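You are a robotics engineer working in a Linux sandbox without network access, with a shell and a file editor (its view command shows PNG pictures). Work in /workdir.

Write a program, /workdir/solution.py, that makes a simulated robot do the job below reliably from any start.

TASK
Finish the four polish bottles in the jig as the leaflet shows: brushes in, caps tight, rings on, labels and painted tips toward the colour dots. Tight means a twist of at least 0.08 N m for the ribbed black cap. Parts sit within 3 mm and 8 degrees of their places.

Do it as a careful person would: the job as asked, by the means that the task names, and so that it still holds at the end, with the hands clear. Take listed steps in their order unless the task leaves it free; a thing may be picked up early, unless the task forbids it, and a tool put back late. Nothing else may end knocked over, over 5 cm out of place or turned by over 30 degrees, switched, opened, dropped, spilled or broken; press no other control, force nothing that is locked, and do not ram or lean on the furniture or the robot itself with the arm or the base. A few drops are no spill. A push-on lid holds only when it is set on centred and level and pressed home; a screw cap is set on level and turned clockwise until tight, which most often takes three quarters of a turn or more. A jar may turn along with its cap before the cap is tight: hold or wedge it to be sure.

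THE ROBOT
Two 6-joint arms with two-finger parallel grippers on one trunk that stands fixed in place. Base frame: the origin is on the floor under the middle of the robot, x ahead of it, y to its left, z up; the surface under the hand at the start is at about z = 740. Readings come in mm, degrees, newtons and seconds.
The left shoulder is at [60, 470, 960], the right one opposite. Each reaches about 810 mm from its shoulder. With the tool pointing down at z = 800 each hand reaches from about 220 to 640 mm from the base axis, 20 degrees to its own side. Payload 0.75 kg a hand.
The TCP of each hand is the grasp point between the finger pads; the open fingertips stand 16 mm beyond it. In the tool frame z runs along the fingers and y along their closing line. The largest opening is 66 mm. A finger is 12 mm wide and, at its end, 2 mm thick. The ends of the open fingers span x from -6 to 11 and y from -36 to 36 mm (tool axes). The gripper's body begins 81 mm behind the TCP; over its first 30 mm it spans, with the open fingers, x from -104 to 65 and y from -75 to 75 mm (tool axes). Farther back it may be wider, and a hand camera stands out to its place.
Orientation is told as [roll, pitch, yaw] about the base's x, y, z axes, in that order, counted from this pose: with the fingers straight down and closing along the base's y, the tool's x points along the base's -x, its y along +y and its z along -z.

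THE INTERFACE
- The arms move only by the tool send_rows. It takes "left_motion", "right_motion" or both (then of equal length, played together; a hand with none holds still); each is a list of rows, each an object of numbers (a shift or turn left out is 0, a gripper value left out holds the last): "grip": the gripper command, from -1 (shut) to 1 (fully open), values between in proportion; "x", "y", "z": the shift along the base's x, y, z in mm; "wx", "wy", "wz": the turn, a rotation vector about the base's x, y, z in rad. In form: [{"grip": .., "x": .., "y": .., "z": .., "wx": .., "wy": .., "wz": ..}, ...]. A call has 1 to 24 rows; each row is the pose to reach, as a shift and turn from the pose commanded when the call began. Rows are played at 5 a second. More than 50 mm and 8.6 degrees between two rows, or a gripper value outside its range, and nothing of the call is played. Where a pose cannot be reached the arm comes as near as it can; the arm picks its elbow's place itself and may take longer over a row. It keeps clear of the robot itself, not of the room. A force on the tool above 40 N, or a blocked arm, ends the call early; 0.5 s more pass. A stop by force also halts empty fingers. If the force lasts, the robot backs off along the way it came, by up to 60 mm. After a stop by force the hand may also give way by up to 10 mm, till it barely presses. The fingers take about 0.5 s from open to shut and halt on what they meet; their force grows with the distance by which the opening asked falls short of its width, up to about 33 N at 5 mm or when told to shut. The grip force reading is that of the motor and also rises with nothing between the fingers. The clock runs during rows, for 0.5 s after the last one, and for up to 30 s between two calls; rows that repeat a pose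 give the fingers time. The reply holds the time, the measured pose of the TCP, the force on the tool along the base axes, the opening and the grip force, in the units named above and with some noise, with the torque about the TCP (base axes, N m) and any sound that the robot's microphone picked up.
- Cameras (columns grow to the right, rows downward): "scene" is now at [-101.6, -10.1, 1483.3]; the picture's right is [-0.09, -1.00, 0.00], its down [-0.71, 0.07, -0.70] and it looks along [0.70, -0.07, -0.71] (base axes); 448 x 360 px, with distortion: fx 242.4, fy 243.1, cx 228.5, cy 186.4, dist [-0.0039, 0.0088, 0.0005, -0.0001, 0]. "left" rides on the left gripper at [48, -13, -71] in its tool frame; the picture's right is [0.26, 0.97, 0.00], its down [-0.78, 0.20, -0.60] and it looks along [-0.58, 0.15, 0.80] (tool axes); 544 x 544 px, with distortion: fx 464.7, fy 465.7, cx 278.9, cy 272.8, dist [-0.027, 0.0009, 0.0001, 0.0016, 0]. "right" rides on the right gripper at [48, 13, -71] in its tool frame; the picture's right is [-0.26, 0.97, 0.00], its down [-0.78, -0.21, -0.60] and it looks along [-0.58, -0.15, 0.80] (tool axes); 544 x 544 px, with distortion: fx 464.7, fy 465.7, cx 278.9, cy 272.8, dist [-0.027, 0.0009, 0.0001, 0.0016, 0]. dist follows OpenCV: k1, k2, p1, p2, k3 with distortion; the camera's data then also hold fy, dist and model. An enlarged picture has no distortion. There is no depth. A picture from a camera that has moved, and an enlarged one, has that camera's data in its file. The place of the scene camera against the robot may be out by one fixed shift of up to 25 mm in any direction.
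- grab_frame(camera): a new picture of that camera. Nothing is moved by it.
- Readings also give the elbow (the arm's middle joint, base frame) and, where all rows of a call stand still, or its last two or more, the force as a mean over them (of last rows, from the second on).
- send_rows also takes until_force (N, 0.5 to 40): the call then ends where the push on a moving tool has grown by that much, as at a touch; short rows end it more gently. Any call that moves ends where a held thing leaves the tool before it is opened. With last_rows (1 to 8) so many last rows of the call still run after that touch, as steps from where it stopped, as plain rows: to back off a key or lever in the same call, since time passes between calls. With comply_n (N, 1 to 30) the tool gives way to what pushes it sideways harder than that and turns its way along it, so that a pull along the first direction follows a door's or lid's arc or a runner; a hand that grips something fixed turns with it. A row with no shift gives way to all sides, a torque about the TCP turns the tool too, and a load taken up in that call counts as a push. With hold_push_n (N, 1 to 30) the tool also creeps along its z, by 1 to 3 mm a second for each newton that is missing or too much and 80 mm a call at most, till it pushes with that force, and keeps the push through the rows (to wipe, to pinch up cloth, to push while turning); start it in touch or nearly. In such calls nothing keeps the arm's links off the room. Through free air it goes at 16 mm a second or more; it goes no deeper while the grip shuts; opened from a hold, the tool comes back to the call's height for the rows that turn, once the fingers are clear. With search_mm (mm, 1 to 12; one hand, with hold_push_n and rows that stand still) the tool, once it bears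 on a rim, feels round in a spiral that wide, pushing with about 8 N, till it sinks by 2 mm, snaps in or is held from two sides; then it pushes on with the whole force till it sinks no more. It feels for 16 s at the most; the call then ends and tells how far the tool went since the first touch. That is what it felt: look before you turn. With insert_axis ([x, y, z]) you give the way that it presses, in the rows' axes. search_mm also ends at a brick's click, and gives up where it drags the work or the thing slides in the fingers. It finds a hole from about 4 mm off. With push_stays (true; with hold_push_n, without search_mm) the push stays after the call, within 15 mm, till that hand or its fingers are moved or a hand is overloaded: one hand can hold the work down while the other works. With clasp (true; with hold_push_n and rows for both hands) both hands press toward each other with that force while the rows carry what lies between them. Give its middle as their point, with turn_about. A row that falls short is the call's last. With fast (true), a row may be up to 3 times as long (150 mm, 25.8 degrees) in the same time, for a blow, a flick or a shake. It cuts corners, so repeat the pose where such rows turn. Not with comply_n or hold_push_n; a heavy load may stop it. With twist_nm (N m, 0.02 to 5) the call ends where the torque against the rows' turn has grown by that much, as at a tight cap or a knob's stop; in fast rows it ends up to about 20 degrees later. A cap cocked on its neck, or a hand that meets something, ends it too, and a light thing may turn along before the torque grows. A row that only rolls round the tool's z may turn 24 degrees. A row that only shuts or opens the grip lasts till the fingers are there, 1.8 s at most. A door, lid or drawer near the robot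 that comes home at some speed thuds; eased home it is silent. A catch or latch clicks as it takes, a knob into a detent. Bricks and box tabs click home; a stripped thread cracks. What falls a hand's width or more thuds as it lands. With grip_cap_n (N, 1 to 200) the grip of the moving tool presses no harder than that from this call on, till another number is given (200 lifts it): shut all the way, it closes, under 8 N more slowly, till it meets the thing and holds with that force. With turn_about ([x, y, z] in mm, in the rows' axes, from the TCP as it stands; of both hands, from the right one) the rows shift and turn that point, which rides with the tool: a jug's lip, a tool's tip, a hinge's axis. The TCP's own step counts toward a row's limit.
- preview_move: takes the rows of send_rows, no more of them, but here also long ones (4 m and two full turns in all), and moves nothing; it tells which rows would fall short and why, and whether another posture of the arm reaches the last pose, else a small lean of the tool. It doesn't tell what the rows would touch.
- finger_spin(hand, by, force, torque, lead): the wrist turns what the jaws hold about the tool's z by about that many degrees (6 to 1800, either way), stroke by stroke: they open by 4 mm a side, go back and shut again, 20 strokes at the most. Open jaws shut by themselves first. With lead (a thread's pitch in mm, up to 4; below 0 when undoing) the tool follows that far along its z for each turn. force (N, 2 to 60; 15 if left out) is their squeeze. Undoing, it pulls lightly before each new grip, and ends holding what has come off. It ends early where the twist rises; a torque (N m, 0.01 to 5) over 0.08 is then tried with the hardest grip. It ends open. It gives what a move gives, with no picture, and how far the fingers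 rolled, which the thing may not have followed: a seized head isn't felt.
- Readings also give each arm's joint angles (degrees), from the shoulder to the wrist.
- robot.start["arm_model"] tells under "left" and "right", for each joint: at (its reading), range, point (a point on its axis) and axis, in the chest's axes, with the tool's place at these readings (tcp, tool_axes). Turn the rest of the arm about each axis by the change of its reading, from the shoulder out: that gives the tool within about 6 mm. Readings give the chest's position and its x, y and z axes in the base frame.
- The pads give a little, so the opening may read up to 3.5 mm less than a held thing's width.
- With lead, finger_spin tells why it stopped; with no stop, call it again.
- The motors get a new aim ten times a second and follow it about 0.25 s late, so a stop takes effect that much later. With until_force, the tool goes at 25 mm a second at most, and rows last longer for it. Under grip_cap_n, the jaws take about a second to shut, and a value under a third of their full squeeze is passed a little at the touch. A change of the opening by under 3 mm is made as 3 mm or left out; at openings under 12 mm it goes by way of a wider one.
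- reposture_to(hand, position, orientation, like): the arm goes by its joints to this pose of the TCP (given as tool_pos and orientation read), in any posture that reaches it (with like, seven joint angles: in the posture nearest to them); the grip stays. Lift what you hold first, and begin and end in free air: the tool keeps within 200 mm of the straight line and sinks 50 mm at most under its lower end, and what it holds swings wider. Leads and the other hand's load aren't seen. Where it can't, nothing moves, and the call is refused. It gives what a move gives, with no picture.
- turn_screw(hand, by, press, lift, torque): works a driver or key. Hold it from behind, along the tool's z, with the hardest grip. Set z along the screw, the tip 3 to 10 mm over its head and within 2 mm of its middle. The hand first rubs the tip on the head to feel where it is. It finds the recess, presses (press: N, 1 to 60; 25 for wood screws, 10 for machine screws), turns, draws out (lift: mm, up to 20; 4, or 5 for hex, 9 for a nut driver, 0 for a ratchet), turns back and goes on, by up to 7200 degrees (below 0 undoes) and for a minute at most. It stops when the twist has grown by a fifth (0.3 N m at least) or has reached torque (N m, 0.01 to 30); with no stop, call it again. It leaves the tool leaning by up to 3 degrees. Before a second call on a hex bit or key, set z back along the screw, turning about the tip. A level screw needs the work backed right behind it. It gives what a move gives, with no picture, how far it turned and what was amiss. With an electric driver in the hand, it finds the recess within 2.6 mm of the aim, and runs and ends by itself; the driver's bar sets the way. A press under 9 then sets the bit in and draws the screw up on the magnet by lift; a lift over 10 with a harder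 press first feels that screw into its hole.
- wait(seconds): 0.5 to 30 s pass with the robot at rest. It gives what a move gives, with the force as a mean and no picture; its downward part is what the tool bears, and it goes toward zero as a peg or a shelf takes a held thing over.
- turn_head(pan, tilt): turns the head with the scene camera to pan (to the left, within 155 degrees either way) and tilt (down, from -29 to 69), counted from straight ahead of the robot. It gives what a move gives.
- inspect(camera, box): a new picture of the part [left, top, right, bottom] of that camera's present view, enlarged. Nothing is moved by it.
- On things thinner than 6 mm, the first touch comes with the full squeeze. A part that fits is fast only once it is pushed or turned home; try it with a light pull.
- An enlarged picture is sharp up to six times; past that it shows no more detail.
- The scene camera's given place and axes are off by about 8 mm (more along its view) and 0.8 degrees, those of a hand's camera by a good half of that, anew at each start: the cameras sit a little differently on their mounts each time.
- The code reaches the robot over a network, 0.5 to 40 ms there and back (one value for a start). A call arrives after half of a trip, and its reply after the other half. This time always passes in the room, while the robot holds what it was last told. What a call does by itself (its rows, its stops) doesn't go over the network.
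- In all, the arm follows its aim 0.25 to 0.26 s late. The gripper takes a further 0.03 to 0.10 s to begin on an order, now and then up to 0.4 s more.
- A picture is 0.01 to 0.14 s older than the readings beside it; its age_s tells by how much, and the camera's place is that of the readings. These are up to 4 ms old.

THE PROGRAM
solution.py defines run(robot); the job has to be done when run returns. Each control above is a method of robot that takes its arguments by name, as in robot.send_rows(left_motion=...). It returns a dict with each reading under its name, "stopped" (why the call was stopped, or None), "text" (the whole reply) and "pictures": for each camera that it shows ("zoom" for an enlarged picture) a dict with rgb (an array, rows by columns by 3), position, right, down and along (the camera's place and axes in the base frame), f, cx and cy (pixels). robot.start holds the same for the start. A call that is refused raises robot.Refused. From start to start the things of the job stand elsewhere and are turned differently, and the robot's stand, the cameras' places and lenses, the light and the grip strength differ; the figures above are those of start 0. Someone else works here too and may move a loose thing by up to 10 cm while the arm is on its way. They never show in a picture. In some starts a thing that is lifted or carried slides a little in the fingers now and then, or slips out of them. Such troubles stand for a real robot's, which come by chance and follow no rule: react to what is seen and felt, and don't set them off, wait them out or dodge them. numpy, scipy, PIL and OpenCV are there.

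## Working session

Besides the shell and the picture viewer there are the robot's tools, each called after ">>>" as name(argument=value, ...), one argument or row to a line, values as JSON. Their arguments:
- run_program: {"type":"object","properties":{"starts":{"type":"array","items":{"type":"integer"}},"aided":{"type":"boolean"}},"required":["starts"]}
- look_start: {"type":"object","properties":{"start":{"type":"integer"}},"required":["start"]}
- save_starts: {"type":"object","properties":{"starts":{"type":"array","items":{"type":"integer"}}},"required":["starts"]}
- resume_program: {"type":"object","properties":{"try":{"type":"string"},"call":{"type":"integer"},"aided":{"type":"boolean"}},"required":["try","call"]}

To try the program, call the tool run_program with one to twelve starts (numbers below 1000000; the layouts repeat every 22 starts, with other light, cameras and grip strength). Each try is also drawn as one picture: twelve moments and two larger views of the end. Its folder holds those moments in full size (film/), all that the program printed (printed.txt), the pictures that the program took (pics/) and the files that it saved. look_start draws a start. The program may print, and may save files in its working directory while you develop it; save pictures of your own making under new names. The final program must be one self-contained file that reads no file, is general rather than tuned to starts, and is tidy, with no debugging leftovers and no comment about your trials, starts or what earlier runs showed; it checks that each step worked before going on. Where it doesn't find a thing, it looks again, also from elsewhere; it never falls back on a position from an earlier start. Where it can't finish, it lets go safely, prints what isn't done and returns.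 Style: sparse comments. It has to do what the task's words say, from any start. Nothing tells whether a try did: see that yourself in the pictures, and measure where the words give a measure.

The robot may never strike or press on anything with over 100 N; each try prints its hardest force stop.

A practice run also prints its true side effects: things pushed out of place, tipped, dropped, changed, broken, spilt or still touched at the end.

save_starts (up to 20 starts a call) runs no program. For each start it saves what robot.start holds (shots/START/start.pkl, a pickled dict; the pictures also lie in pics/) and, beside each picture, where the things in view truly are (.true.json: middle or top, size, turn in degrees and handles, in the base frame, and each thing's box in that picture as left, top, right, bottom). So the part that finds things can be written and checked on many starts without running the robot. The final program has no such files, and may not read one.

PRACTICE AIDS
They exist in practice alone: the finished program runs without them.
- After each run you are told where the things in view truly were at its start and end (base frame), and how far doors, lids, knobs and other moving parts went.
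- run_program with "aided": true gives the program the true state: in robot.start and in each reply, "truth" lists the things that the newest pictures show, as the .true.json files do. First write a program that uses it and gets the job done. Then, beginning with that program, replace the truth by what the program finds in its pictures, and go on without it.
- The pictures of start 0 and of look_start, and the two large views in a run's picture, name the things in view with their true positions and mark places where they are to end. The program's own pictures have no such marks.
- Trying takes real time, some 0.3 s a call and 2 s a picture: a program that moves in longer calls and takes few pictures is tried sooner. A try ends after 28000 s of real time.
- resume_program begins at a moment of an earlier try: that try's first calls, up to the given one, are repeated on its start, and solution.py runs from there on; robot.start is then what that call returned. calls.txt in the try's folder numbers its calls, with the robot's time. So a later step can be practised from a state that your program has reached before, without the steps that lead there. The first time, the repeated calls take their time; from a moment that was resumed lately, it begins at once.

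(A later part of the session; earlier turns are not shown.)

```bash
cd /workdir && cat src/30_arm.py src/40_space.py
```

```text
# ------------------------------------------------------- cameras and arms

def picture_pose(picture):
    axes = np.array([picture[name] for name in ("right", "down", "along")], float).T
    return pose(picture["position"], Rotation.from_matrix(axes).as_matrix())


class Camera:
    """Subclasses tell where it is, given the errors found so far."""

    def __init__(self, robot, name, sigmas):
        self.robot, self.name, self.sigmas = robot, name, np.array(sigmas, float)
        self.errors, self.cov = np.zeros(len(sigmas)), np.diag(self.sigmas ** 2)
        self.lens = robot.start["pictures"][name]
        self.size = np.array(self.lens["rgb"].shape[1::-1])
        self.balance, self.q = white_balance(self.lens["rgb"]), None

    def screens(self):
        return []

    def pixel(self, point):
        p = apply(inv(self.place(self.q)), point)
        return self.lens["f"] * p[..., :2] / np.maximum(p[..., 2:], 1) + (self.lens["cx"], self.lens["cy"])

    def look(self, at=None, span=None):
        """The whole view, or the part of it that shows a ball of that radius."""
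        corner, size = np.zeros(2), self.size
        if at is not None:
            depth = max(apply(inv(self.place(self.q)), at)[2], 1)
            size = self.size * np.clip(2 * span * self.lens["f"] / depth / self.size.min(), 1 / 6, 1)
            corner = np.clip(self.pixel(at) - size / 2, 0, self.size - size)
        box = [int(v) for v in np.round(np.r_[corner, corner + size])]
        picture = self.robot.inspect(camera=self.name, box=box)["pictures"]["zoom"]
        view = View(picture["rgb"] * self.balance, picture["f"], (picture["cx"], picture["cy"]),
                    self.place(self.q), self.screens(), self.slop)
        view.camera, view.q = self, self.q
        return view

    def doubt(self, q, about):
        """Covariance of the pose that a thing at that place seems to have."""
        J = self.jacobian(q, about)
        return J @ self.cov @ J.T + self.jitter(q, about)

    def jitter(self, q, about):
        J = np.hstack([slides(np.eye(3)), screws(np.eye(3), self.place(q)[:3, 3], about)])
        return J @ spread(0.4, 0.4, 0.4, *[self.wobble] * 3) @ J.T


class Head(Camera):
    wobble, slop = 0.02, 4.0

    def __init__(self, robot):
        super().__init__(robot, "scene", [15, 15, 15, 0.8, 0.8, 0.8])
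        self.given = picture_pose(self.lens)

    def place(self, q):
        return moved(self.given, self.errors)

    def jacobian(self, q, about):
        return np.hstack([slides(np.eye(3)), screws(np.eye(3), self.place(q)[:3, 3], about)])


PAD = np.array([3.4, 0.0, 12.0])
FRICTION = np.array([0.27, 0.68, 0.42, 0.12, 0.15, 0.27])
GIVE = np.array([0.0, 0.16, 0.15, 0.75, 0.35, 0.0])


def sag(q):
    """How far the command has to lead each joint to bear the arm's weight."""
    T, places, axes = chain(q)
    links = ((1, 0.8, places[2] / 2), (2, 0.7, (places[2] + places[3]) / 2),
             (5, 0.9, places[3] + 90 * T[:3, 2] - 5 * T[:3, 0]))
    lean = np.cross(Z, axes)
    return GIVE * 9.81e-3 * sum(mass * np.sum((centre - places) * lean, 1) * (np.arange(6) <= last)
                                for last, mass, centre in links)


class Arm(Camera):
    """Its errors: six joint offsets, a shift of the shoulder, a step of the camera on its mount."""
    wobble, slop = 0.15, 1.5

    def __init__(self, robot, name):
        super().__init__(robot, name, [1.5, 1.5, 1.5, 3, 3, 3, 6, 6, 4, 4, 4, 4, 0.5, 0.5, 0.5])
        self.side = 1 if name == "left" else -1
        self.shoulder = np.array([60.0, 470.0 * self.side, 960.0])
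        self.read(robot.start)
        self.slack, self.grip, self.sighted = np.zeros(6), 1.0, False
        self.load = self.held = None
        self.order = self.lead(self.q)
        axes = self.nominal(self.q)[:3, :3].T @ picture_pose(self.lens)[:3, :3]
        self.given = pose((48.05, -12.72 * self.side, -70.95), axes)

    def read(self, reply):
        R = Rotation.from_euler("xyz", reply[self.name + "_orientation"], degrees=True).as_matrix() @ DOWN
        q = joints_for(pose(np.array(reply[self.name + "_tool_pos"]) - self.shoulder, R))
        told = np.array(reply[self.name + "_joint angles"])[[0, 1, 3, 4, 5, 6]]
        told = told * ((-1, 1, 1, -1, 1, -1) if self.side > 0 else 1)
        self.q = q if np.all(np.abs(q - told) < 1.5) else told
        self.opening = reply[self.name + "_opening"]
        self.stopped = reply.get("stopped")
        self.reply = reply

    def nominal(self, q):
        return shifted(chain(q)[0], self.shoulder)

    def lead(self, q):
        return self.nominal(q + sag(q) + FRICTION * self.slack)

    def tool(self, q=None):
        return shifted(self.nominal((self.q if q is None else q) + self.errors[:6]), self.errors[6:9])

    def joints(self, T):
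        return joints_for(shifted(T, -self.shoulder - self.errors[6:9])) - self.errors[:6]

    def mount(self):
        return moved(self.given, self.errors[9:])

    def place(self, q):
        return self.tool(q) @ self.mount()

    def jacobian(self, q, about):
        T, places, axes = chain(q + self.errors[:6])
        return np.hstack([screws(axes, places + self.shoulder + self.errors[6:9], about), slides(np.eye(3)),
                          slides(T[:3, :3].T), screws(T[:3, :3].T, self.place(q)[:3, 3], about)])

    def screens(self):
        return [Body(fingers(self.opening), self.tool())]

    def play(self, orders, grips=None, **options):
        """Sends commanded poses, split up as far as the limits on rows ask."""
        rows, last = [], self.order
        for i, order in enumerate(orders):
            step = gap(order, last)
            count = int(max(norm(step[:3]) / 48, norm(step[3:]) / 8.3)) + 1
            rows += [(moved(last, step * k / count), self.grip if grips is None else grips[i])
                     for k in range(1, count + 1)]
            last = order
        for first in range(0, len(rows), 24):
            batch = rows[first:first + 24]
            steps = [gap(order, self.order) * np.r_[1, 1, 1, [np.pi / 180] * 3] for order, _ in batch]
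            motion = [dict(zip(("x", "y", "z", "wx", "wy", "wz", "grip"), map(float, (*step, grip))))
                      for step, (_, grip) in zip(steps, batch)]
            self.read(self.robot.send_rows(**{self.name + "_motion": motion}, **options))
            self.order, self.grip = batch[-1]
            if self.stopped:
                self.slack = np.zeros(6)
                self.order = self.lead(self.q)
                return False
        return True

    def follow(self, path, free=True, hold=1, **options):
        """Runs through joint angles, leading each joint by its friction and its sag."""
        orders, last = [], self.q
        for q in path:
            slack = np.where(np.abs(q - last) > 0.02, np.sign(q - last), self.slack)
            reverses, self.slack = any(slack[:3] != self.slack[:3]), slack
            orders += [self.lead(last)] * (reverses and not orders) + [self.lead(q)]
            last = q
        done = self.play(orders + orders[-1:] * hold, **options)
        if free:
            self.order = self.lead(self.q)
        return done

    def line(self, T, pace=8.0, **options):
        """Moves the tool straight to a pose, by that many millimetres a row."""
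        start = self.tool()
        step = gap(T, start)
        shares = np.linspace(0, 1, int(max(norm(step[:3]) / pace, norm(step[3:]) / 5)) + 2)[1:]
        path = self.joints(np.array([moved(start, step * share) for share in shares]))
        path = path[np.isfinite(path).all(1)]
        if len(path) < 0.6 * len(shares):
            raise Trouble("out of reach")
        return self.follow(path, **options)

    def miss(self, T, point=PAD):
        return gap(T, self.tool(), apply(self.tool(), point))

    def nudge(self, step, point=PAD, rows=1):
        about = apply(self.order, point)
        return self.play([moved(self.order, step * (k + 1) / rows, about) for k in range(rows)])

    def trim(self, T, point=PAD, within=0.6, tries=7):
        """Works off the sideways error and the turn that friction has left."""
        for _ in range(tries):
            miss = self.miss(T, point)
            if norm(miss[:2]) < within and norm(miss[3:]) < 1.2:
                break
            if not self.nudge(miss * (0.65, 0.65, 0, 0.4, 0.4, 0.6), point):
                raise Trouble("the hand met something")

    def sweep(self, *corners, pace=40.0):
        """Joint angles along a path through the corners, easing in and out."""
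        corners = np.array([self.q, *corners])
        lengths = np.max(np.abs(np.diff(corners, axis=0)) * (10, 10, 7, 5, 5, 5), 1) + 1e-6
        run = np.r_[0, np.cumsum(lengths)]
        count = int(run[-1] / pace + 2)
        pace_of = np.minimum(1, np.minimum(np.arange(count) + 1, count - np.arange(count) - 0.6) / 2.5)
        at = np.cumsum(pace_of) / pace_of.sum() * run[-1]
        return np.stack([np.interp(at, run, corners[:, j]) for j in range(6)], 1)

    def set_opening(self, opening, hold=3, **options):
        self.play([self.order] * (1 + hold), [np.clip(opening / 33 - 1, -1, 1)] * (1 + hold), **options)


class Calibration:
    """Finds the errors of arms and cameras from pictures of the fingers and of flat things."""

    def __init__(self, cameras):
        self.cameras, self.sightings, self.places, self.marks = cameras, [], [], {}

    def mark(self, body):
        """From now on the body counts as a landmark that lies at a new place."""
        self.marks[body] = len(self.places)
        self.places.append(body.T)

    def add(self, view, fit, body=None):
        """Takes in a fit of a landmark or, with none given, of the fingers."""
        rough = 0.8 if fit.shape.name == "board" else 0.15
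        cov = np.linalg.inv(fit.info + np.eye(6) * 1e-4) + spread(rough, rough, rough, 0.1, 0.1, 0.1)
        seen = inv(view.T) @ fit.T
        self.sightings.append((view.camera, view.q, seen, cov, self.marks.get(body)))
        self.solve()
        view.renew()
        fit.T = view.T @ seen
        if body:
            body.T = self.places[self.marks[body]]

    def solve(self):
        ends = np.cumsum([0] + [len(camera.errors) for camera in self.cameras])
        spans = {camera: slice(a, b) for camera, a, b in zip(self.cameras, ends, ends[1:])}
        sigmas = np.concatenate([camera.sigmas for camera in self.cameras] + [[1e3] * 3] * len(self.places))
        level = np.eye(6)[:, [0, 1, 5]]
        for _ in range(3):
            H = np.diag(sigmas ** -2.0)
            g = H @ np.concatenate([camera.errors for camera in self.cameras] + [np.zeros(3)] * len(self.places))
            for camera, q, seen, cov, index in self.sightings:
                seen = camera.place(q) @ seen
                about = seen[:3, 3]
                J = np.zeros((6, len(sigmas)))
                J[:, spans[camera]] = camera.jacobian(q, about)
                if index is None:
                    J[:, spans[camera]][:, :9] = 0
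                    miss = -gap(camera.tool(q), seen)
                else:
                    J[:, ends[-1] + 3 * index:][:, :3] = -level
                    miss, cov = -gap(self.places[index], seen), cov + camera.jitter(q, about)
                W = np.linalg.inv(cov)
                W /= np.sqrt(1 + miss @ W @ miss / 12)
                H += J.T @ W @ J
                g += J.T @ W @ miss
            step = -np.linalg.solve(H, g)
            for camera, span in spans.items():
                camera.errors, camera.cov = camera.errors + step[span], np.linalg.inv(H[span, span])
            self.places = [moved(T, level @ d) for T, d in zip(self.places, step[ends[-1]:].reshape(-1, 3))]


# ---------------------------------------------------------------- free space

def fixture(*spans):
    return Body(Shape("fixture", [Solid(block(*spans))]), np.eye(4))


STAND = fixture((-200, 188), (-700, 700), (700, 838))
CLUTTER = fixture((200, 800), (-500, 520), (700, 802))


def distances(points, bodies, far=30.0, floor=TABLE):
    """How far each point is from the table and the bodies, counted up to a limit."""
    cloud = points.reshape(-1, 3)
    d = np.minimum(cloud[:, 2] - floor, far)
    x, y, z = np.ascontiguousarray(cloud.T)
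    for body in bodies:
        for solid in body.shape.solids:
            corners = apply(body.T, solid.points)
            low, high = corners.min(0) - far, corners.max(0) + far
            near = np.flatnonzero((z < high[2]) & (x > low[0]) & (x < high[0]) & (y > low[1]) & (y < high[1]))
            if len(near):
                d[near] = np.minimum(d[near], solid.distance(apply(inv(body.T), cloud[near])))
    return d.reshape(points.shape[:-1])


def carried(poses, points):
    return points @ np.swapaxes(poses[..., :3, :3], -1, -2) + poses[..., None, :3, 3]


def room(poses, points, bodies, far=30.0):
    """For each tool pose, the least distance of the points that ride on it."""
    return np.concatenate([distances(carried(poses[i:i + 200], points), bodies, far).min(-1)
                           for i in range(0, len(poses), 200)] + [[]])


def poses_from(places, axes):
    T = np.zeros(np.broadcast_shapes(places.shape[:-1], axes.shape[:-2]) + (4, 4))
    T[..., :3, :3], T[..., :3, 3], T[..., 3, 3] = axes, places, 1
    return T


def raised(arm, q, height):
    """Joint angles with the tool that much higher, drawn in as far as the reach asks."""
    T = arm.tool(q)
    inward = -unit((T[:3, 3] - HAND * T[:3, 2] - arm.shoulder) * (1, 1, 0))
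    for pull in (0, 4, 10, 20, 40):
        up = arm.joints(shifted(T, Z * height + inward * pull))
        if within_limits(up):
            return up
    return q - np.degrees(height / 550) * np.eye(6)[1]


def route(arm, goal, points, bodies, margin=22.0):
    """Corners of a low but clear path to the joint angles."""
    ends = room(np.array([arm.tool(), arm.tool(goal)]), points, bodies)
    heights = sorted(itertools.product((0, 25, 55, 90, 140), repeat=2), key=lambda h: max(h) + sum(h))
    best = (-np.inf, None)
    for first, second in heights:
        corners = np.array([arm.q, raised(arm, arm.q, first), raised(arm, goal, second), goal])
        legs = [np.linspace(a, b, int(np.abs(b - a).max() / 2) + 2) for a, b in zip(corners, corners[1:])]
        poses = np.array([arm.tool(q) for q in np.vstack(legs)])
        run = np.r_[0, np.cumsum(norm(np.diff(poses[:, :3, 3], axis=0)))]
        wanted = np.minimum(np.minimum(ends[0] - 2 + 0.2 * run, ends[1] - 2 + 0.2 * (run[-1] - run)), margin)
        upright = np.r_[np.ones(len(legs[0])), np.zeros(len(legs[1])), np.ones(len(legs[2]))] > 0
        wanted[upright] = min(ends.min() - 2, 6)
        spare = np.min(room(poses, points, bodies) - wanted)
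        if spare >= 0:
            return corners[1:]
        best = max(best, (spare, corners[1:]), key=lambda option: option[0])
    if best[0] < -12:
        raise Trouble("no clear path")
    return best[1]


POSTURES = np.array([aim(azimuth, tilt, roll) for tilt in (0, 12, 24, 36, 48, 58)
                     for azimuth in range(0, 360, 20 if tilt else 360) for roll in range(-180, 180, 20)])


def viewpoints(arm, at, distance):
    """Joint angles, tool poses and camera places from which a point shows between the fingers."""
    mount = arm.mount()
    sight = mount[:3, :3] @ unit(np.array([0, -0.12, 1]))
    eyes = at - distance * POSTURES @ sight
    poses = poses_from(eyes - POSTURES @ mount[:3, 3], POSTURES)
    q = arm.joints(poses)
    keep = within_limits(q) & (np.abs(q[:, 3]) < 70) & (eyes[:, 2] > at[2] + 0.35 * distance)
    return q[keep], poses[keep], eyes[keep]
```

```bash
cd /workdir && cat src/45_grasps.py src/50_bench.py
```

```text
# ------------------------------------------------------------------ grasps

TILTS = np.arange(-135, 136, 9)


def pinches(shape, closings, width, holds):
    """Tool poses in the thing's frame for each closing line and each (contact, depth, cost)."""
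    axes = np.array([turn(y * tilt) @ np.stack([np.cross(y, z), y, z], 1)
                     for y in closings for z in [X if abs(y[2]) > 0.5 else -Z]
                     for tilt in (around(9) if abs(y[2]) > 0.5 else TILTS)])
    found = []
    for contact, depth, cost in holds:
        tools = poses_from(np.array(contact) - axes @ (PAD[0], 0, depth), axes)
        points = carried(tools, finger_points(width + 1.5))
        clear = np.min([solid.distance(points).min(1) for solid in shape.solids], 0) > 0
        found.append((tools[clear], np.full(clear.sum(), width), np.full(clear.sum(), cost)))
    return found


@functools.cache
def grasps(kind):
    """Tool poses in the part's frame, the widths that they hold and how much they are to be avoided."""
    def level(*azimuths):
        return [turn(Z * azimuth) @ X for azimuth in azimuths]

    if kind == "bottle":
        shape = bottle(None)
        found = (pinches(shape, level(*around(90)), 28.0, [(Z * 3, 9.5, 0), (Z * -3, 8, 0.2), (Z * 5, 12, 0.6)])
                 + pinches(shape, level(*around(15)), 12.4, [(Z * 18.5, 12, 2.0)])
                 + pinches(shape, (Z, -Z), 48.0, [(Z * 0, 9, 1.0)]))
    elif kind == "cap":
        found = (pinches(CAP, level(*around(15)), 19.8, [(Z * 5, 7, 0), (Z * 2, 11, 0.3)])
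                 + pinches(CAP, (Z, -Z), 36.0, [(Z * 0, 10, 1.0)]))
    elif kind == "ring":
        found = [grasp for azimuth in range(-48, 49, 12) for grasp in pinches(
            ring(None), level(azimuth, azimuth + 180), 28.0,
            [(Z * 0, 12.7, abs(azimuth) / 70), (Z * 1.5, 13, 0.5 + abs(azimuth) / 70), (Z * 2.5, 14, 1.2 + abs(azimuth) / 70)])]
    else:
        found = pinches(BRUSH, level(*around(15)), 9.0, [(Z * 20.5, 11.5, 0), (Z * 21.5, 13, 0.4)])
    return tuple(np.concatenate(column) for column in zip(*found))


def hand_points(opening):
    return np.vstack([finger_points(opening), HAND_BODY])


def strain(arm, tools, rise=25.0):
    """How awkward tool poses are; infinite if they, or those somewhat above, are out of reach."""
    q = arm.joints(tools)
    spare = np.minimum(q - JOINT_LOW, JOINT_HIGH - q)
    tilt = angle(tools[..., :3, 2], -Z)
    cost = (ramp(spare, 15, 0).sum(-1) + (tilt / 50) ** 2 + ramp(tools[..., 2, 0], 0, -0.7)
            + np.abs(q[..., 5]) / 400 + np.abs(q[..., 3]) / 90)
    corners = hand_points(20)
    corners = corners[ConvexHull(corners).vertices]
    ok = within_limits(q) & (tilt < 75)
    ok[ok] = (within_limits(arm.joints(shifted(tools[ok], Z * rise)))
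              & ((tools[ok][:, 2, :3] @ corners.T).min(1) + tools[ok][:, 2, 3] > TABLE + 1))
    return np.where(ok, cost, np.inf)


def crowding(tool, width, bodies, back):
    """The best opening for coming to a pose from that far back, and how tight it is; infinite if it hits."""
    best = (np.inf, None)
    poses = np.array([tool] + [shifted(tool, Z * 5 + back * share) for share in (0, 0.3, 0.6, 1)])
    for extra in (16, 8):
        opening = min(width + extra, 66)
        d = distances(carried(poses, hand_points(opening)), bodies, 12)
        if d.min() > 0.5:
            fine = len(finger_points(opening))
            cost = 1.5 * ramp(d[1:, :fine].min(), 5.5, 0) + 2 * ramp(d[:, fine:].min(), 12, 0) + 0.8 * (extra < 10)
            best = min(best, (cost, opening), key=lambda option: option[0])
            if cost < 0.8:
                break
    return best


def resting(part, spot, R):
    T = pose((*spot, 0), R)
    return shifted(T, Z * (TABLE - apply(T, part.shape.points)[:, 2].min()))


def stages(part, spots):
    """Poses in which a part can be put down for a new grasp."""
    kinds = [np.eye(3)] * (part.kind != "brush")
    if part.kind != "ring" and part.T[2, 2] < 0.7:
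        lowest = min(range(4), key=lambda k: quarter(part.T, k)[2, 0])
        kinds.append(turn(Y * 90) @ turn(Z * -90 * lowest))
    return np.array([resting(part, spot, turn(Z * yaw) @ R) for spot in spots for R in kinds for yaw in around(18)])


class Move:
    """One grasp and the pose to which it carries the part."""

    def __init__(self, arm, reach, grasp, width, opening, target, final, cost):
        self.arm, self.reach, self.grasp, self.width, self.opening = arm, reach, grasp, width, opening
        self.target, self.final, self.cost = target, final, cost


def plan_move(arm, part, goals, spots, bodies, rise, slant=0.0, direct=True):
    """The first move of the cheapest way to one of the goals, or None. The grasp may be askew by the slant."""
    tools, widths, flaws = grasps(part.kind)
    askew = [np.eye(4)] if not slant else [inv(part.T) @ moved(part.T, np.r_[0, 0, 0, axis * slant])
                                           for axis in (X, -X, Y, -Y, Z, -Z)]
    targets = np.concatenate([goals, stages(part, spots).reshape(-1, 4, 4)])
    final = np.arange(len(targets)) < len(goals)
    placing = strain(arm, targets[:, None] @ tools) * np.where(final, 1.5, 0.7)[:, None]
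    onward = np.where(final, 0, np.inf)
    for _ in range(2):
        onward[~final] = (placing[~final] + flaws + (placing + onward[:, None]).min(0)).min(1) + 2.5
    if not direct:
        onward[final] = np.inf
    placing = placing + onward[:, None]
    picking = strain(arm, part.T @ np.array(askew)[:, None] @ tools, rise) + flaws
    total = picking + placing.min(0)
    best = None
    for variant, i in zip(*np.unravel_index(np.argsort(total, axis=None)[:500], total.shape)):
        if total[variant, i] >= (best.cost if best else np.inf):
            break
        reach = askew[variant] @ tools[i]
        tool = part.T @ reach
        tight, opening = crowding(tool, widths[i] + slant / 3, bodies, -tool[:3, 2] * 40)
        for k in np.argsort(placing[:, i])[:6 * (opening is not None)]:
            cost = picking[variant, i] + tight + placing[k, i]
            if cost < (best.cost if best else np.inf):
                cost += crowding(targets[k] @ tools[i], widths[i] - 6, bodies, Z * 40)[0]
            if cost < (best.cost if best else np.inf):
                best = Move(arm, reach, tools[i], widths[i], opening, targets[k], final[k], cost)
    return best


# ------------------------------------------------------- drawing the jig near

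SHOULDERS = np.array([(60, 470), (60, -470)])
JIG_RIM = np.vstack([grid(np.linspace(-150, 150, 9), (-33, 33)), grid((-150, 150), (0,))])


def plane(states, points):
    """Points of the jig for states of x, y and yaw in radians."""
    c, s = np.cos(states[..., None, 2]), np.sin(states[..., None, 2])
    x, y = points[..., 0], points[..., 1]
    return np.stack([c * x - s * y, s * x + c * y], -1) + states[..., None, :2]


def state_of(T):
    return np.r_[T[:2, 3], np.radians(heading(T[:3, 0]))]


def remoteness(states):
    """By how many millimetres the jig misses a place where the arms can work upright over all its pockets."""
    reach = norm(plane(states, POCKETS)[..., None, :] - SHOULDERS)
    near_edge = plane(states, JIG_RIM)[..., 0].min(-1)
    return (np.maximum(reach.min(-1).max(-1) - 555, 0) + np.maximum(reach.max((-1, -2)) - 630, 0)
            + 2 * np.maximum(235 - near_edge, 0))


def dragged(states, pins, ends, spin_radius, steps=10):
    """The states through which the jig slides while a pin in it is drawn straight to a point."""
    track = []
    for left in range(steps, 0, -1):
        arm = plane(states, pins[:, None])[:, 0] - states[:, :2]
        step = (ends - states[:, :2] - arm) / left
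        shift = ((spin_radius ** 2 * step + arm * np.sum(arm * step, 1, keepdims=True))
                 / (spin_radius ** 2 + np.sum(arm ** 2, 1, keepdims=True)))
        states = states + np.c_[shift, (arm[:, 0] * shift[:, 1] - arm[:, 1] * shift[:, 0]) / spin_radius ** 2]
        track.append(states)
    return np.array(track)


def plan_pull(T, slots, bodies):
    """The first of the pulls that bring the jig near: the arm's number, the pocket and where it is drawn to."""
    taken = np.ones((300, 400), np.uint8)
    for body in bodies:
        for solid in body.shape.solids:
            stamp(taken, (apply(body.T, solid.points)[:, 1::-1] + (600, 0)) / 3, 0)
    free = cv2.distanceTransform(taken, cv2.DIST_L2, 3) * 3

    def clearance(states):
        cells = np.int32((plane(states, JIG_RIM) + (0, 600)) / 3 + 0.5)
        return free[np.clip(cells[..., 0], 0, 299), np.clip(cells[..., 1], 0, 399)].min(-1)

    steps = np.vstack([circle(length, 0, 24) for length in (30, 55, 85, 120, 160, 200)])[:, :2]
    states, spent, firsts, best = state_of(T)[None], np.zeros(1), None, (np.inf, None)
    for _ in range(4):
        parent, slot, step = np.int32(grid(range(len(states)), slots, range(len(steps)))).T
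        starts = plane(states[parent], POCKETS[slot, None])[:, 0]
        ends = starts + steps[step]
        reach = np.maximum(*(norm(points[:, None] - SHOULDERS) for points in (starts, ends)))
        keep = (reach.min(1) < 650) & (ends[:, 0] > 250) & (ends[:, 0] < 580)
        parent, slot, step, ends, reach = (column[keep] for column in (parent, slot, step, ends, reach))
        tracks = np.array([dragged(states[parent], POCKETS[slot], ends, radius) for radius in (80, 110)])
        squeeze = np.maximum(np.minimum(clearance(states)[parent], 18) - clearance(tracks), 0).mean(1).max(0)
        spent = (spent[parent] + 12 + 0.04 * norm(steps[step]) + 12 * squeeze + 0.3 * np.maximum(reach.min(1) - 600, 0)
                 + 40 * np.abs(tracks[0, -1, :, 2] - tracks[1, -1, :, 2]))
        firsts = np.c_[reach.argmin(1), slot, ends] if firsts is None else firsts[parent]
        states = tracks[:, -1].mean(0)
        total = spent + 1.5 * remoteness(states)
        _, distinct = np.unique(np.round(states[np.argsort(total)] / (35, 35, 0.3)), axis=0, return_index=True)
        beam = np.argsort(total)[np.sort(distinct)[:30]]
        if not len(beam):
            break
        best = min(best, (total[beam[0]], firsts[beam[0]]), key=lambda option: option[0])
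        states, spent, firsts = states[beam], spent[beam], firsts[beam]
    if best[1] is None:
        raise Trouble("the jig is out of reach")
    return int(best[1][0]), int(best[1][1]), best[1][2:]


# -------------------------------------------------------- looking and moving

class Part(Body):
    """A thing to be placed. It is oriented once its label or its open end is known."""

    def __init__(self, shape, T):
        super().__init__(shape, T)
        self.kind, self.colour = shape.name, shape.tone
        self.located, self.oriented = False, self.kind in ("ring", "brush")
        self.slot, self.views = None, []


def shape_of(kind, slot):
    return {"bottle": bottle(COLOURS[slot]), "ring": ring(COLOURS[slot]), "cap": CAP, "brush": BRUSH}[kind]


class Bench:
    """The robot, what it knows of the things on the table, and how it gets about."""

    def __init__(self, robot):
        self.robot = robot
        self.head = Head(robot)
        self.arms = self.left, self.right = Arm(robot, "left"), Arm(robot, "right")
        self.calibration = Calibration([self.head, *self.arms])
        self.jig, self.boards, self.parts, self.fixtures = None, [], [], [STAND]
        self.limits = np.array([(200, -450), (790, 540)], float)
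        self.random = np.random.default_rng(0)

    def supports(self):
        return self.boards + [self.jig] * (self.jig is not None)

    def things(self, *but):
        held = [arm.load for arm in self.arms]
        return [body for body in self.supports() + self.parts if body not in (*but, *held)]

    def obstacles(self, *but):
        return self.fixtures + self.things(*but)

    def nearer(self, at):
        return min(self.arms, key=lambda arm: norm(at - arm.shoulder))

    # ---- moving

    def travel(self, arm, q, hold):
        points, bodies = hand_points(arm.opening), self.obstacles()
        if arm.load:
            points = np.vstack([points, apply(arm.held, arm.load.shape.surface)])
        else:
            bodies = bodies + [CLUTTER]
        if not arm.follow(arm.sweep(*route(arm, q, points, bodies)), hold=hold):
            raise Trouble(f"the {arm.name} arm was stopped: {arm.stopped}")

    def go(self, arm, q, hold=2):
        self.park(self.right if arm is self.left else self.left, 330)
        self.travel(arm, q, hold)

    def park(self, arm, unless_beyond=np.inf):
        T = pose((300, 450 * arm.side, 930), aim(-10 * arm.side))
        if arm.tool()[1, 3] * arm.side < unless_beyond and norm(arm.miss(T)) > 30:
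            self.travel(arm, arm.joints(T), 0)

    def overlook(self, at, span):
        """A picture by the scene camera with the arms out of the way."""
        for arm in self.arms:
            self.park(arm)
        return self.head.look(np.array(at, float), span)

    def watch(self, arm, body, earlier=(), wanted=None):
        """Looks at a thing from a new side, if possible from one of the wanted directions."""
        q, poses, eyes = (np.concatenate(column) for column in
                          zip(*[viewpoints(arm, body.at, distance) for distance in (170, 220, 280)]))
        toward = unit(eyes - body.at)
        cost = np.abs(angle(toward, Z) - 42) / 25 + norm(eyes - body.at) / 200 + norm(q - arm.q) / 250
        for view in earlier:
            cost += 2 * ramp(angle(toward, view.eye - body.at), 55, 10)
        if wanted is not None:
            cost += 3 * ramp((toward @ wanted.T).max(1), 0.6, 0.2)
        order = np.argsort(cost)[:600]
        order = order[room(poses[order], hand_points(66), self.obstacles() + [CLUTTER], 15) > 12][:60]
        if not len(order):
            raise Trouble(f"no view of the {body.shape.name}")
        points = apply(body.T, body.shape.surface[::7])
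        best = min(order, key=lambda i: cost[i] + 4 * hidden(eyes[i], points, self.things(body)).mean())
        if arm.opening < 60:
            arm.set_opening(66, 1)
        self.go(arm, q[best])
        return arm.look(body.at, body.shape.radius + 35)

    # ---- landmarks

    def find_jig(self, near=None):
        for at in [near] * (near is not None) + [(520, 40), (350, 0), (520, 200), (520, -150)]:
            T = spot_jig(self.overlook((*at, JIG_TOP), 190))
            if T is not None:
                self.jig = self.jig or Body(JIG, T)
                self.put_jig(T)
                self.calibration.mark(self.jig)
                if self.sight_jig(self.head.look(self.jig.at, 165), learn=True):
                    return
        raise Trouble("the jig is not in sight")

    def put_jig(self, T):
        self.jig.T = flat(*T[:2, 3], JIG_TOP, heading(T[:3, 0]))
        for part in self.parts:
            if part.slot is not None:
                part.T = self.jig.T @ part.seat

    def sight_jig(self, view, hiding=(), learn=False):
        """The fit of the jig in a picture, or None. It goes into the calibration or else into the jig's pose."""
        cov = view.camera.doubt(view.q, self.jig.at) + spread(6, 6, 1.5, 0.1, 0.1, 2)
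        others = self.things(self.jig) + list(hiding)
        fit = max((Fit([view], JIG, self.jig.T, cov, others, reach, start) for start, reach in
                   ((spot_jig(view, self.jig.T, cov), 2.5), (None, 6))), key=lambda fit: fit.score)
        if fit.score < 0.6 or fit.count < 40:
            return None
        if learn:
            self.calibration.add(view, fit, self.jig)
        self.put_jig(self.jig.T if learn else fit.T)
        return fit

    def sight_fingers(self, view):
        """Finds how the camera sits on the hand from where the fingers show."""
        arm = view.camera
        screens, view.screens = view.screens, []
        fit = max((Fit([view], screens[0].shape, arm.tool(), spread(6, 6, 6, 0.5, 0.5, 0.5), (), 3.5, arm.tool() @ pose(d))
                   for d in grid(*[(-6, 0, 6)] * 3)), key=lambda fit: fit.score)
        view.screens = screens
        if fit.score > 0.88:
            self.calibration.add(view, fit)
            arm.sighted = True

    def calibrate(self, arm, count):
        """Looks at the jig, each time from where the arm's pose is least certain."""
        if arm.opening < 60:
            arm.set_opening(66, 1)
        for _ in range(2 * count + 1):
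            options = []
            for along, distance in ((-50, 170), (50, 170), (0, 240)):
                at = apply(self.jig.T, (along, 0, 0))
                q, poses, eyes = viewpoints(arm, at, distance)
                across = np.abs(poses[:, :3, 1] @ self.jig.T[:3, 0])
                keep = np.flatnonzero((across < 0.75) & (eyes[:, 2] > at[2] + 0.55 * distance))
                keep = self.random.permutation(keep)[:60]
                keep = keep[room(poses[keep], hand_points(66), self.obstacles() + [CLUTTER]) > 28]
                options += [(np.linalg.slogdet(arm.doubt(q[i], at))[1] - norm(q[i] - arm.q) / 150, q[i]) for i in keep]
            if not options:
                break
            self.go(arm, max(options, key=lambda option: option[0])[1])
            view = arm.look()
            if not arm.sighted:
                self.sight_fingers(view)
            count -= bool(self.sight_jig(view, learn=True))
            if count == 0:
                return
        raise Trouble(f"the {arm.name} hand gets no good view of the jig")

    def find_boards(self):
        """Finds the two boards and, from them, the leaflet behind and the other job at the side."""
        for shape, side in ((BOTTLE_BOARD, 1), (BRUSH_BOARD, -1)):
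            for at, span in (((580, 290 * side), 200), ((520, 250 * side), 260), ((640, 330 * side), 260)):
                fit = spot_board(self.overlook((*at, TABLE), span), shape, [self.jig])
                if fit:
                    view = self.head.look(fit.T[:3, 3], 160)
                    fit = Fit([view], shape, fit.T, spread(8, 8, 4, 0.5, 0.5, 2), [self.jig], 5)
                    self.boards.append(Body(shape, flat(*fit.T[:2, 3], TABLE + 8, heading(fit.T[:3, 0]))))
                    self.calibration.mark(self.boards[-1])
                    self.calibration.add(view, fit, self.boards[-1])
                    break
            else:
                raise Trouble("a board is not in sight")
        back, edge = self.boards[0].at[0] + 164, self.boards[1].at[1] - 205
        leaflet = Solid(np.vstack([grid((back, 950), (-700, 700), (TABLE,)), grid((back + 130, 950), (-700, 700), (1000,))]))
        self.fixtures = [STAND, Body(Shape("fixture", [leaflet]), np.eye(4)), fixture((200, 800), (-700, edge - 15), (700, 830))]
        self.limits = np.array([(200, edge), (back + 15, 560)])

    # ---- parts

    def seek(self, view, shape, most):
        """Adds things of that shape where the picture has patches of its tone that nothing known accounts for."""
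        tried, found = [], []
        thick = int(10 * view.scale(view.on_level(view.size / 2, TABLE))) if shape.name == "cap" else 1
        for _ in range(most):
            known = [apply(body.T, solid.points) for body in self.parts for solid in body.shape.solids
                     if shape.tone in (solid.tone, "black")]
            known += [apply(self.jig.T, mark.points) for mark in JIG.marks[1:]]
            uv, area = view.blobs(shape.tone, 12, known, thick)
            places = view.on_level(uv, TABLE + 18)
            size = area / view.scale(places) ** 2
            inside = np.all((places[:, :2] > self.limits[0]) & (places[:, :2] < self.limits[1]), 1)
            for place in places[inside & (size > 110) & (size < 5000)]:
                if all(norm(place - other) > 4 for other, _ in tried):
                    tried.append((place, detect([view], shape, place, 24, self.things(), self.supports())))
            fits = [fit for _, fit in tried if fit and fit.score > 0.5 and fit.count > 25
                    and all(norm(fit.T[:3, 3] - part.at) > 15 for part in self.parts if part.kind == shape.name)]
            if not fits:
                break
            found.append(Part(shape, max(fits, key=lambda fit: fit.score).T))
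            self.parts.append(found[-1])
        return found

    def missing(self):
        """Shapes of the things not yet found, with their numbers."""
        wanted = [(shape_of(kind, slot), 1) for kind in ("bottle", "ring") for slot in range(4)] + [(CAP, 4)]
        counts = [(shape, count - sum((part.kind, part.colour) == (shape.name, shape.tone) for part in self.parts))
                  for shape, count in wanted]
        return [(shape, count) for shape, count in counts if count > 0]

    def survey(self, near=None):
        """Looks over the table till all the things are found."""
        left, right = (board.at[:2] for board in self.boards)
        tiles = [left, right - (40, 20), (560, 30), (340, -230), (340, 270), (320, 20), (660, -260), (600, 430)]
        for at in [near] * (near is not None) + tiles:
            if not self.missing():
                return
            view = self.overlook((*at, TABLE + 15), 165)
            for shape, count in self.missing():
                self.seek(view, shape, count)

    def locate(self, part):
        """Measures a loose part from two or more sides, till its label or its open end is known."""
        arm, shape, views = self.nearer(part.at), part.shape, []
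        others, signs, fit = self.things(part), np.zeros(4), None
        for _ in range(4):
            wanted = None
            if not part.oriented and fit:
                wanted = (np.array([-quarter(part.T, k)[:3, 1] for k in range(4) if signs[k] > -0.5])
                          if part.kind == "bottle" else np.outer((-1, 1), part.T[:3, 2]))
                if len(views) >= 2 and wanted[:, 2].max() < -0.5:
                    break
            views.insert(0, self.watch(arm, part, views, wanted))
            fit = detect(views, shape, part.at, 16 if len(views) == 1 or not fit else 8, others, self.supports())
            if not fit or fit.score < 0.4:
                fit = None
                if len(views) >= 2:
                    break
                continue
            part.T, part.oriented = fit.T, part.kind == "ring"
            signs = self.orient(part, views, fit.poses)
            if len(views) >= 2 and part.oriented and fit.score > 0.6:
                break
        if not fit or fit.score < 0.5:
            self.parts.remove(part)
            raise Trouble(f"the {part.kind} is not where it was seen")
        part.located, part.views = True, views

    def orient(self, part, views, poses):
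        """Turns the part's frame to where the pictures show the label or the open end."""
        others = self.things(part)
        if part.kind == "cap":
            signs = sum(bore_signs(view, T, others) for view, T in zip(views, poses))
            part.oriented = abs(signs[0] - signs[1]) > 0.6
            part.T = turned_over(part.T) if signs[1] > signs[0] + 0.1 else part.T
        elif part.kind == "bottle":
            signs = sum(label_signs(view, T, part.colour, others) for view, T in zip(views, poses))
            best, second = np.sort(signs)[:-3:-1]
            part.oriented = best - second > 0.6 and best > -0.3
            if part.oriented:
                part.T = quarter(part.T, signs.argmax())
        else:
            return None
        return signs
```

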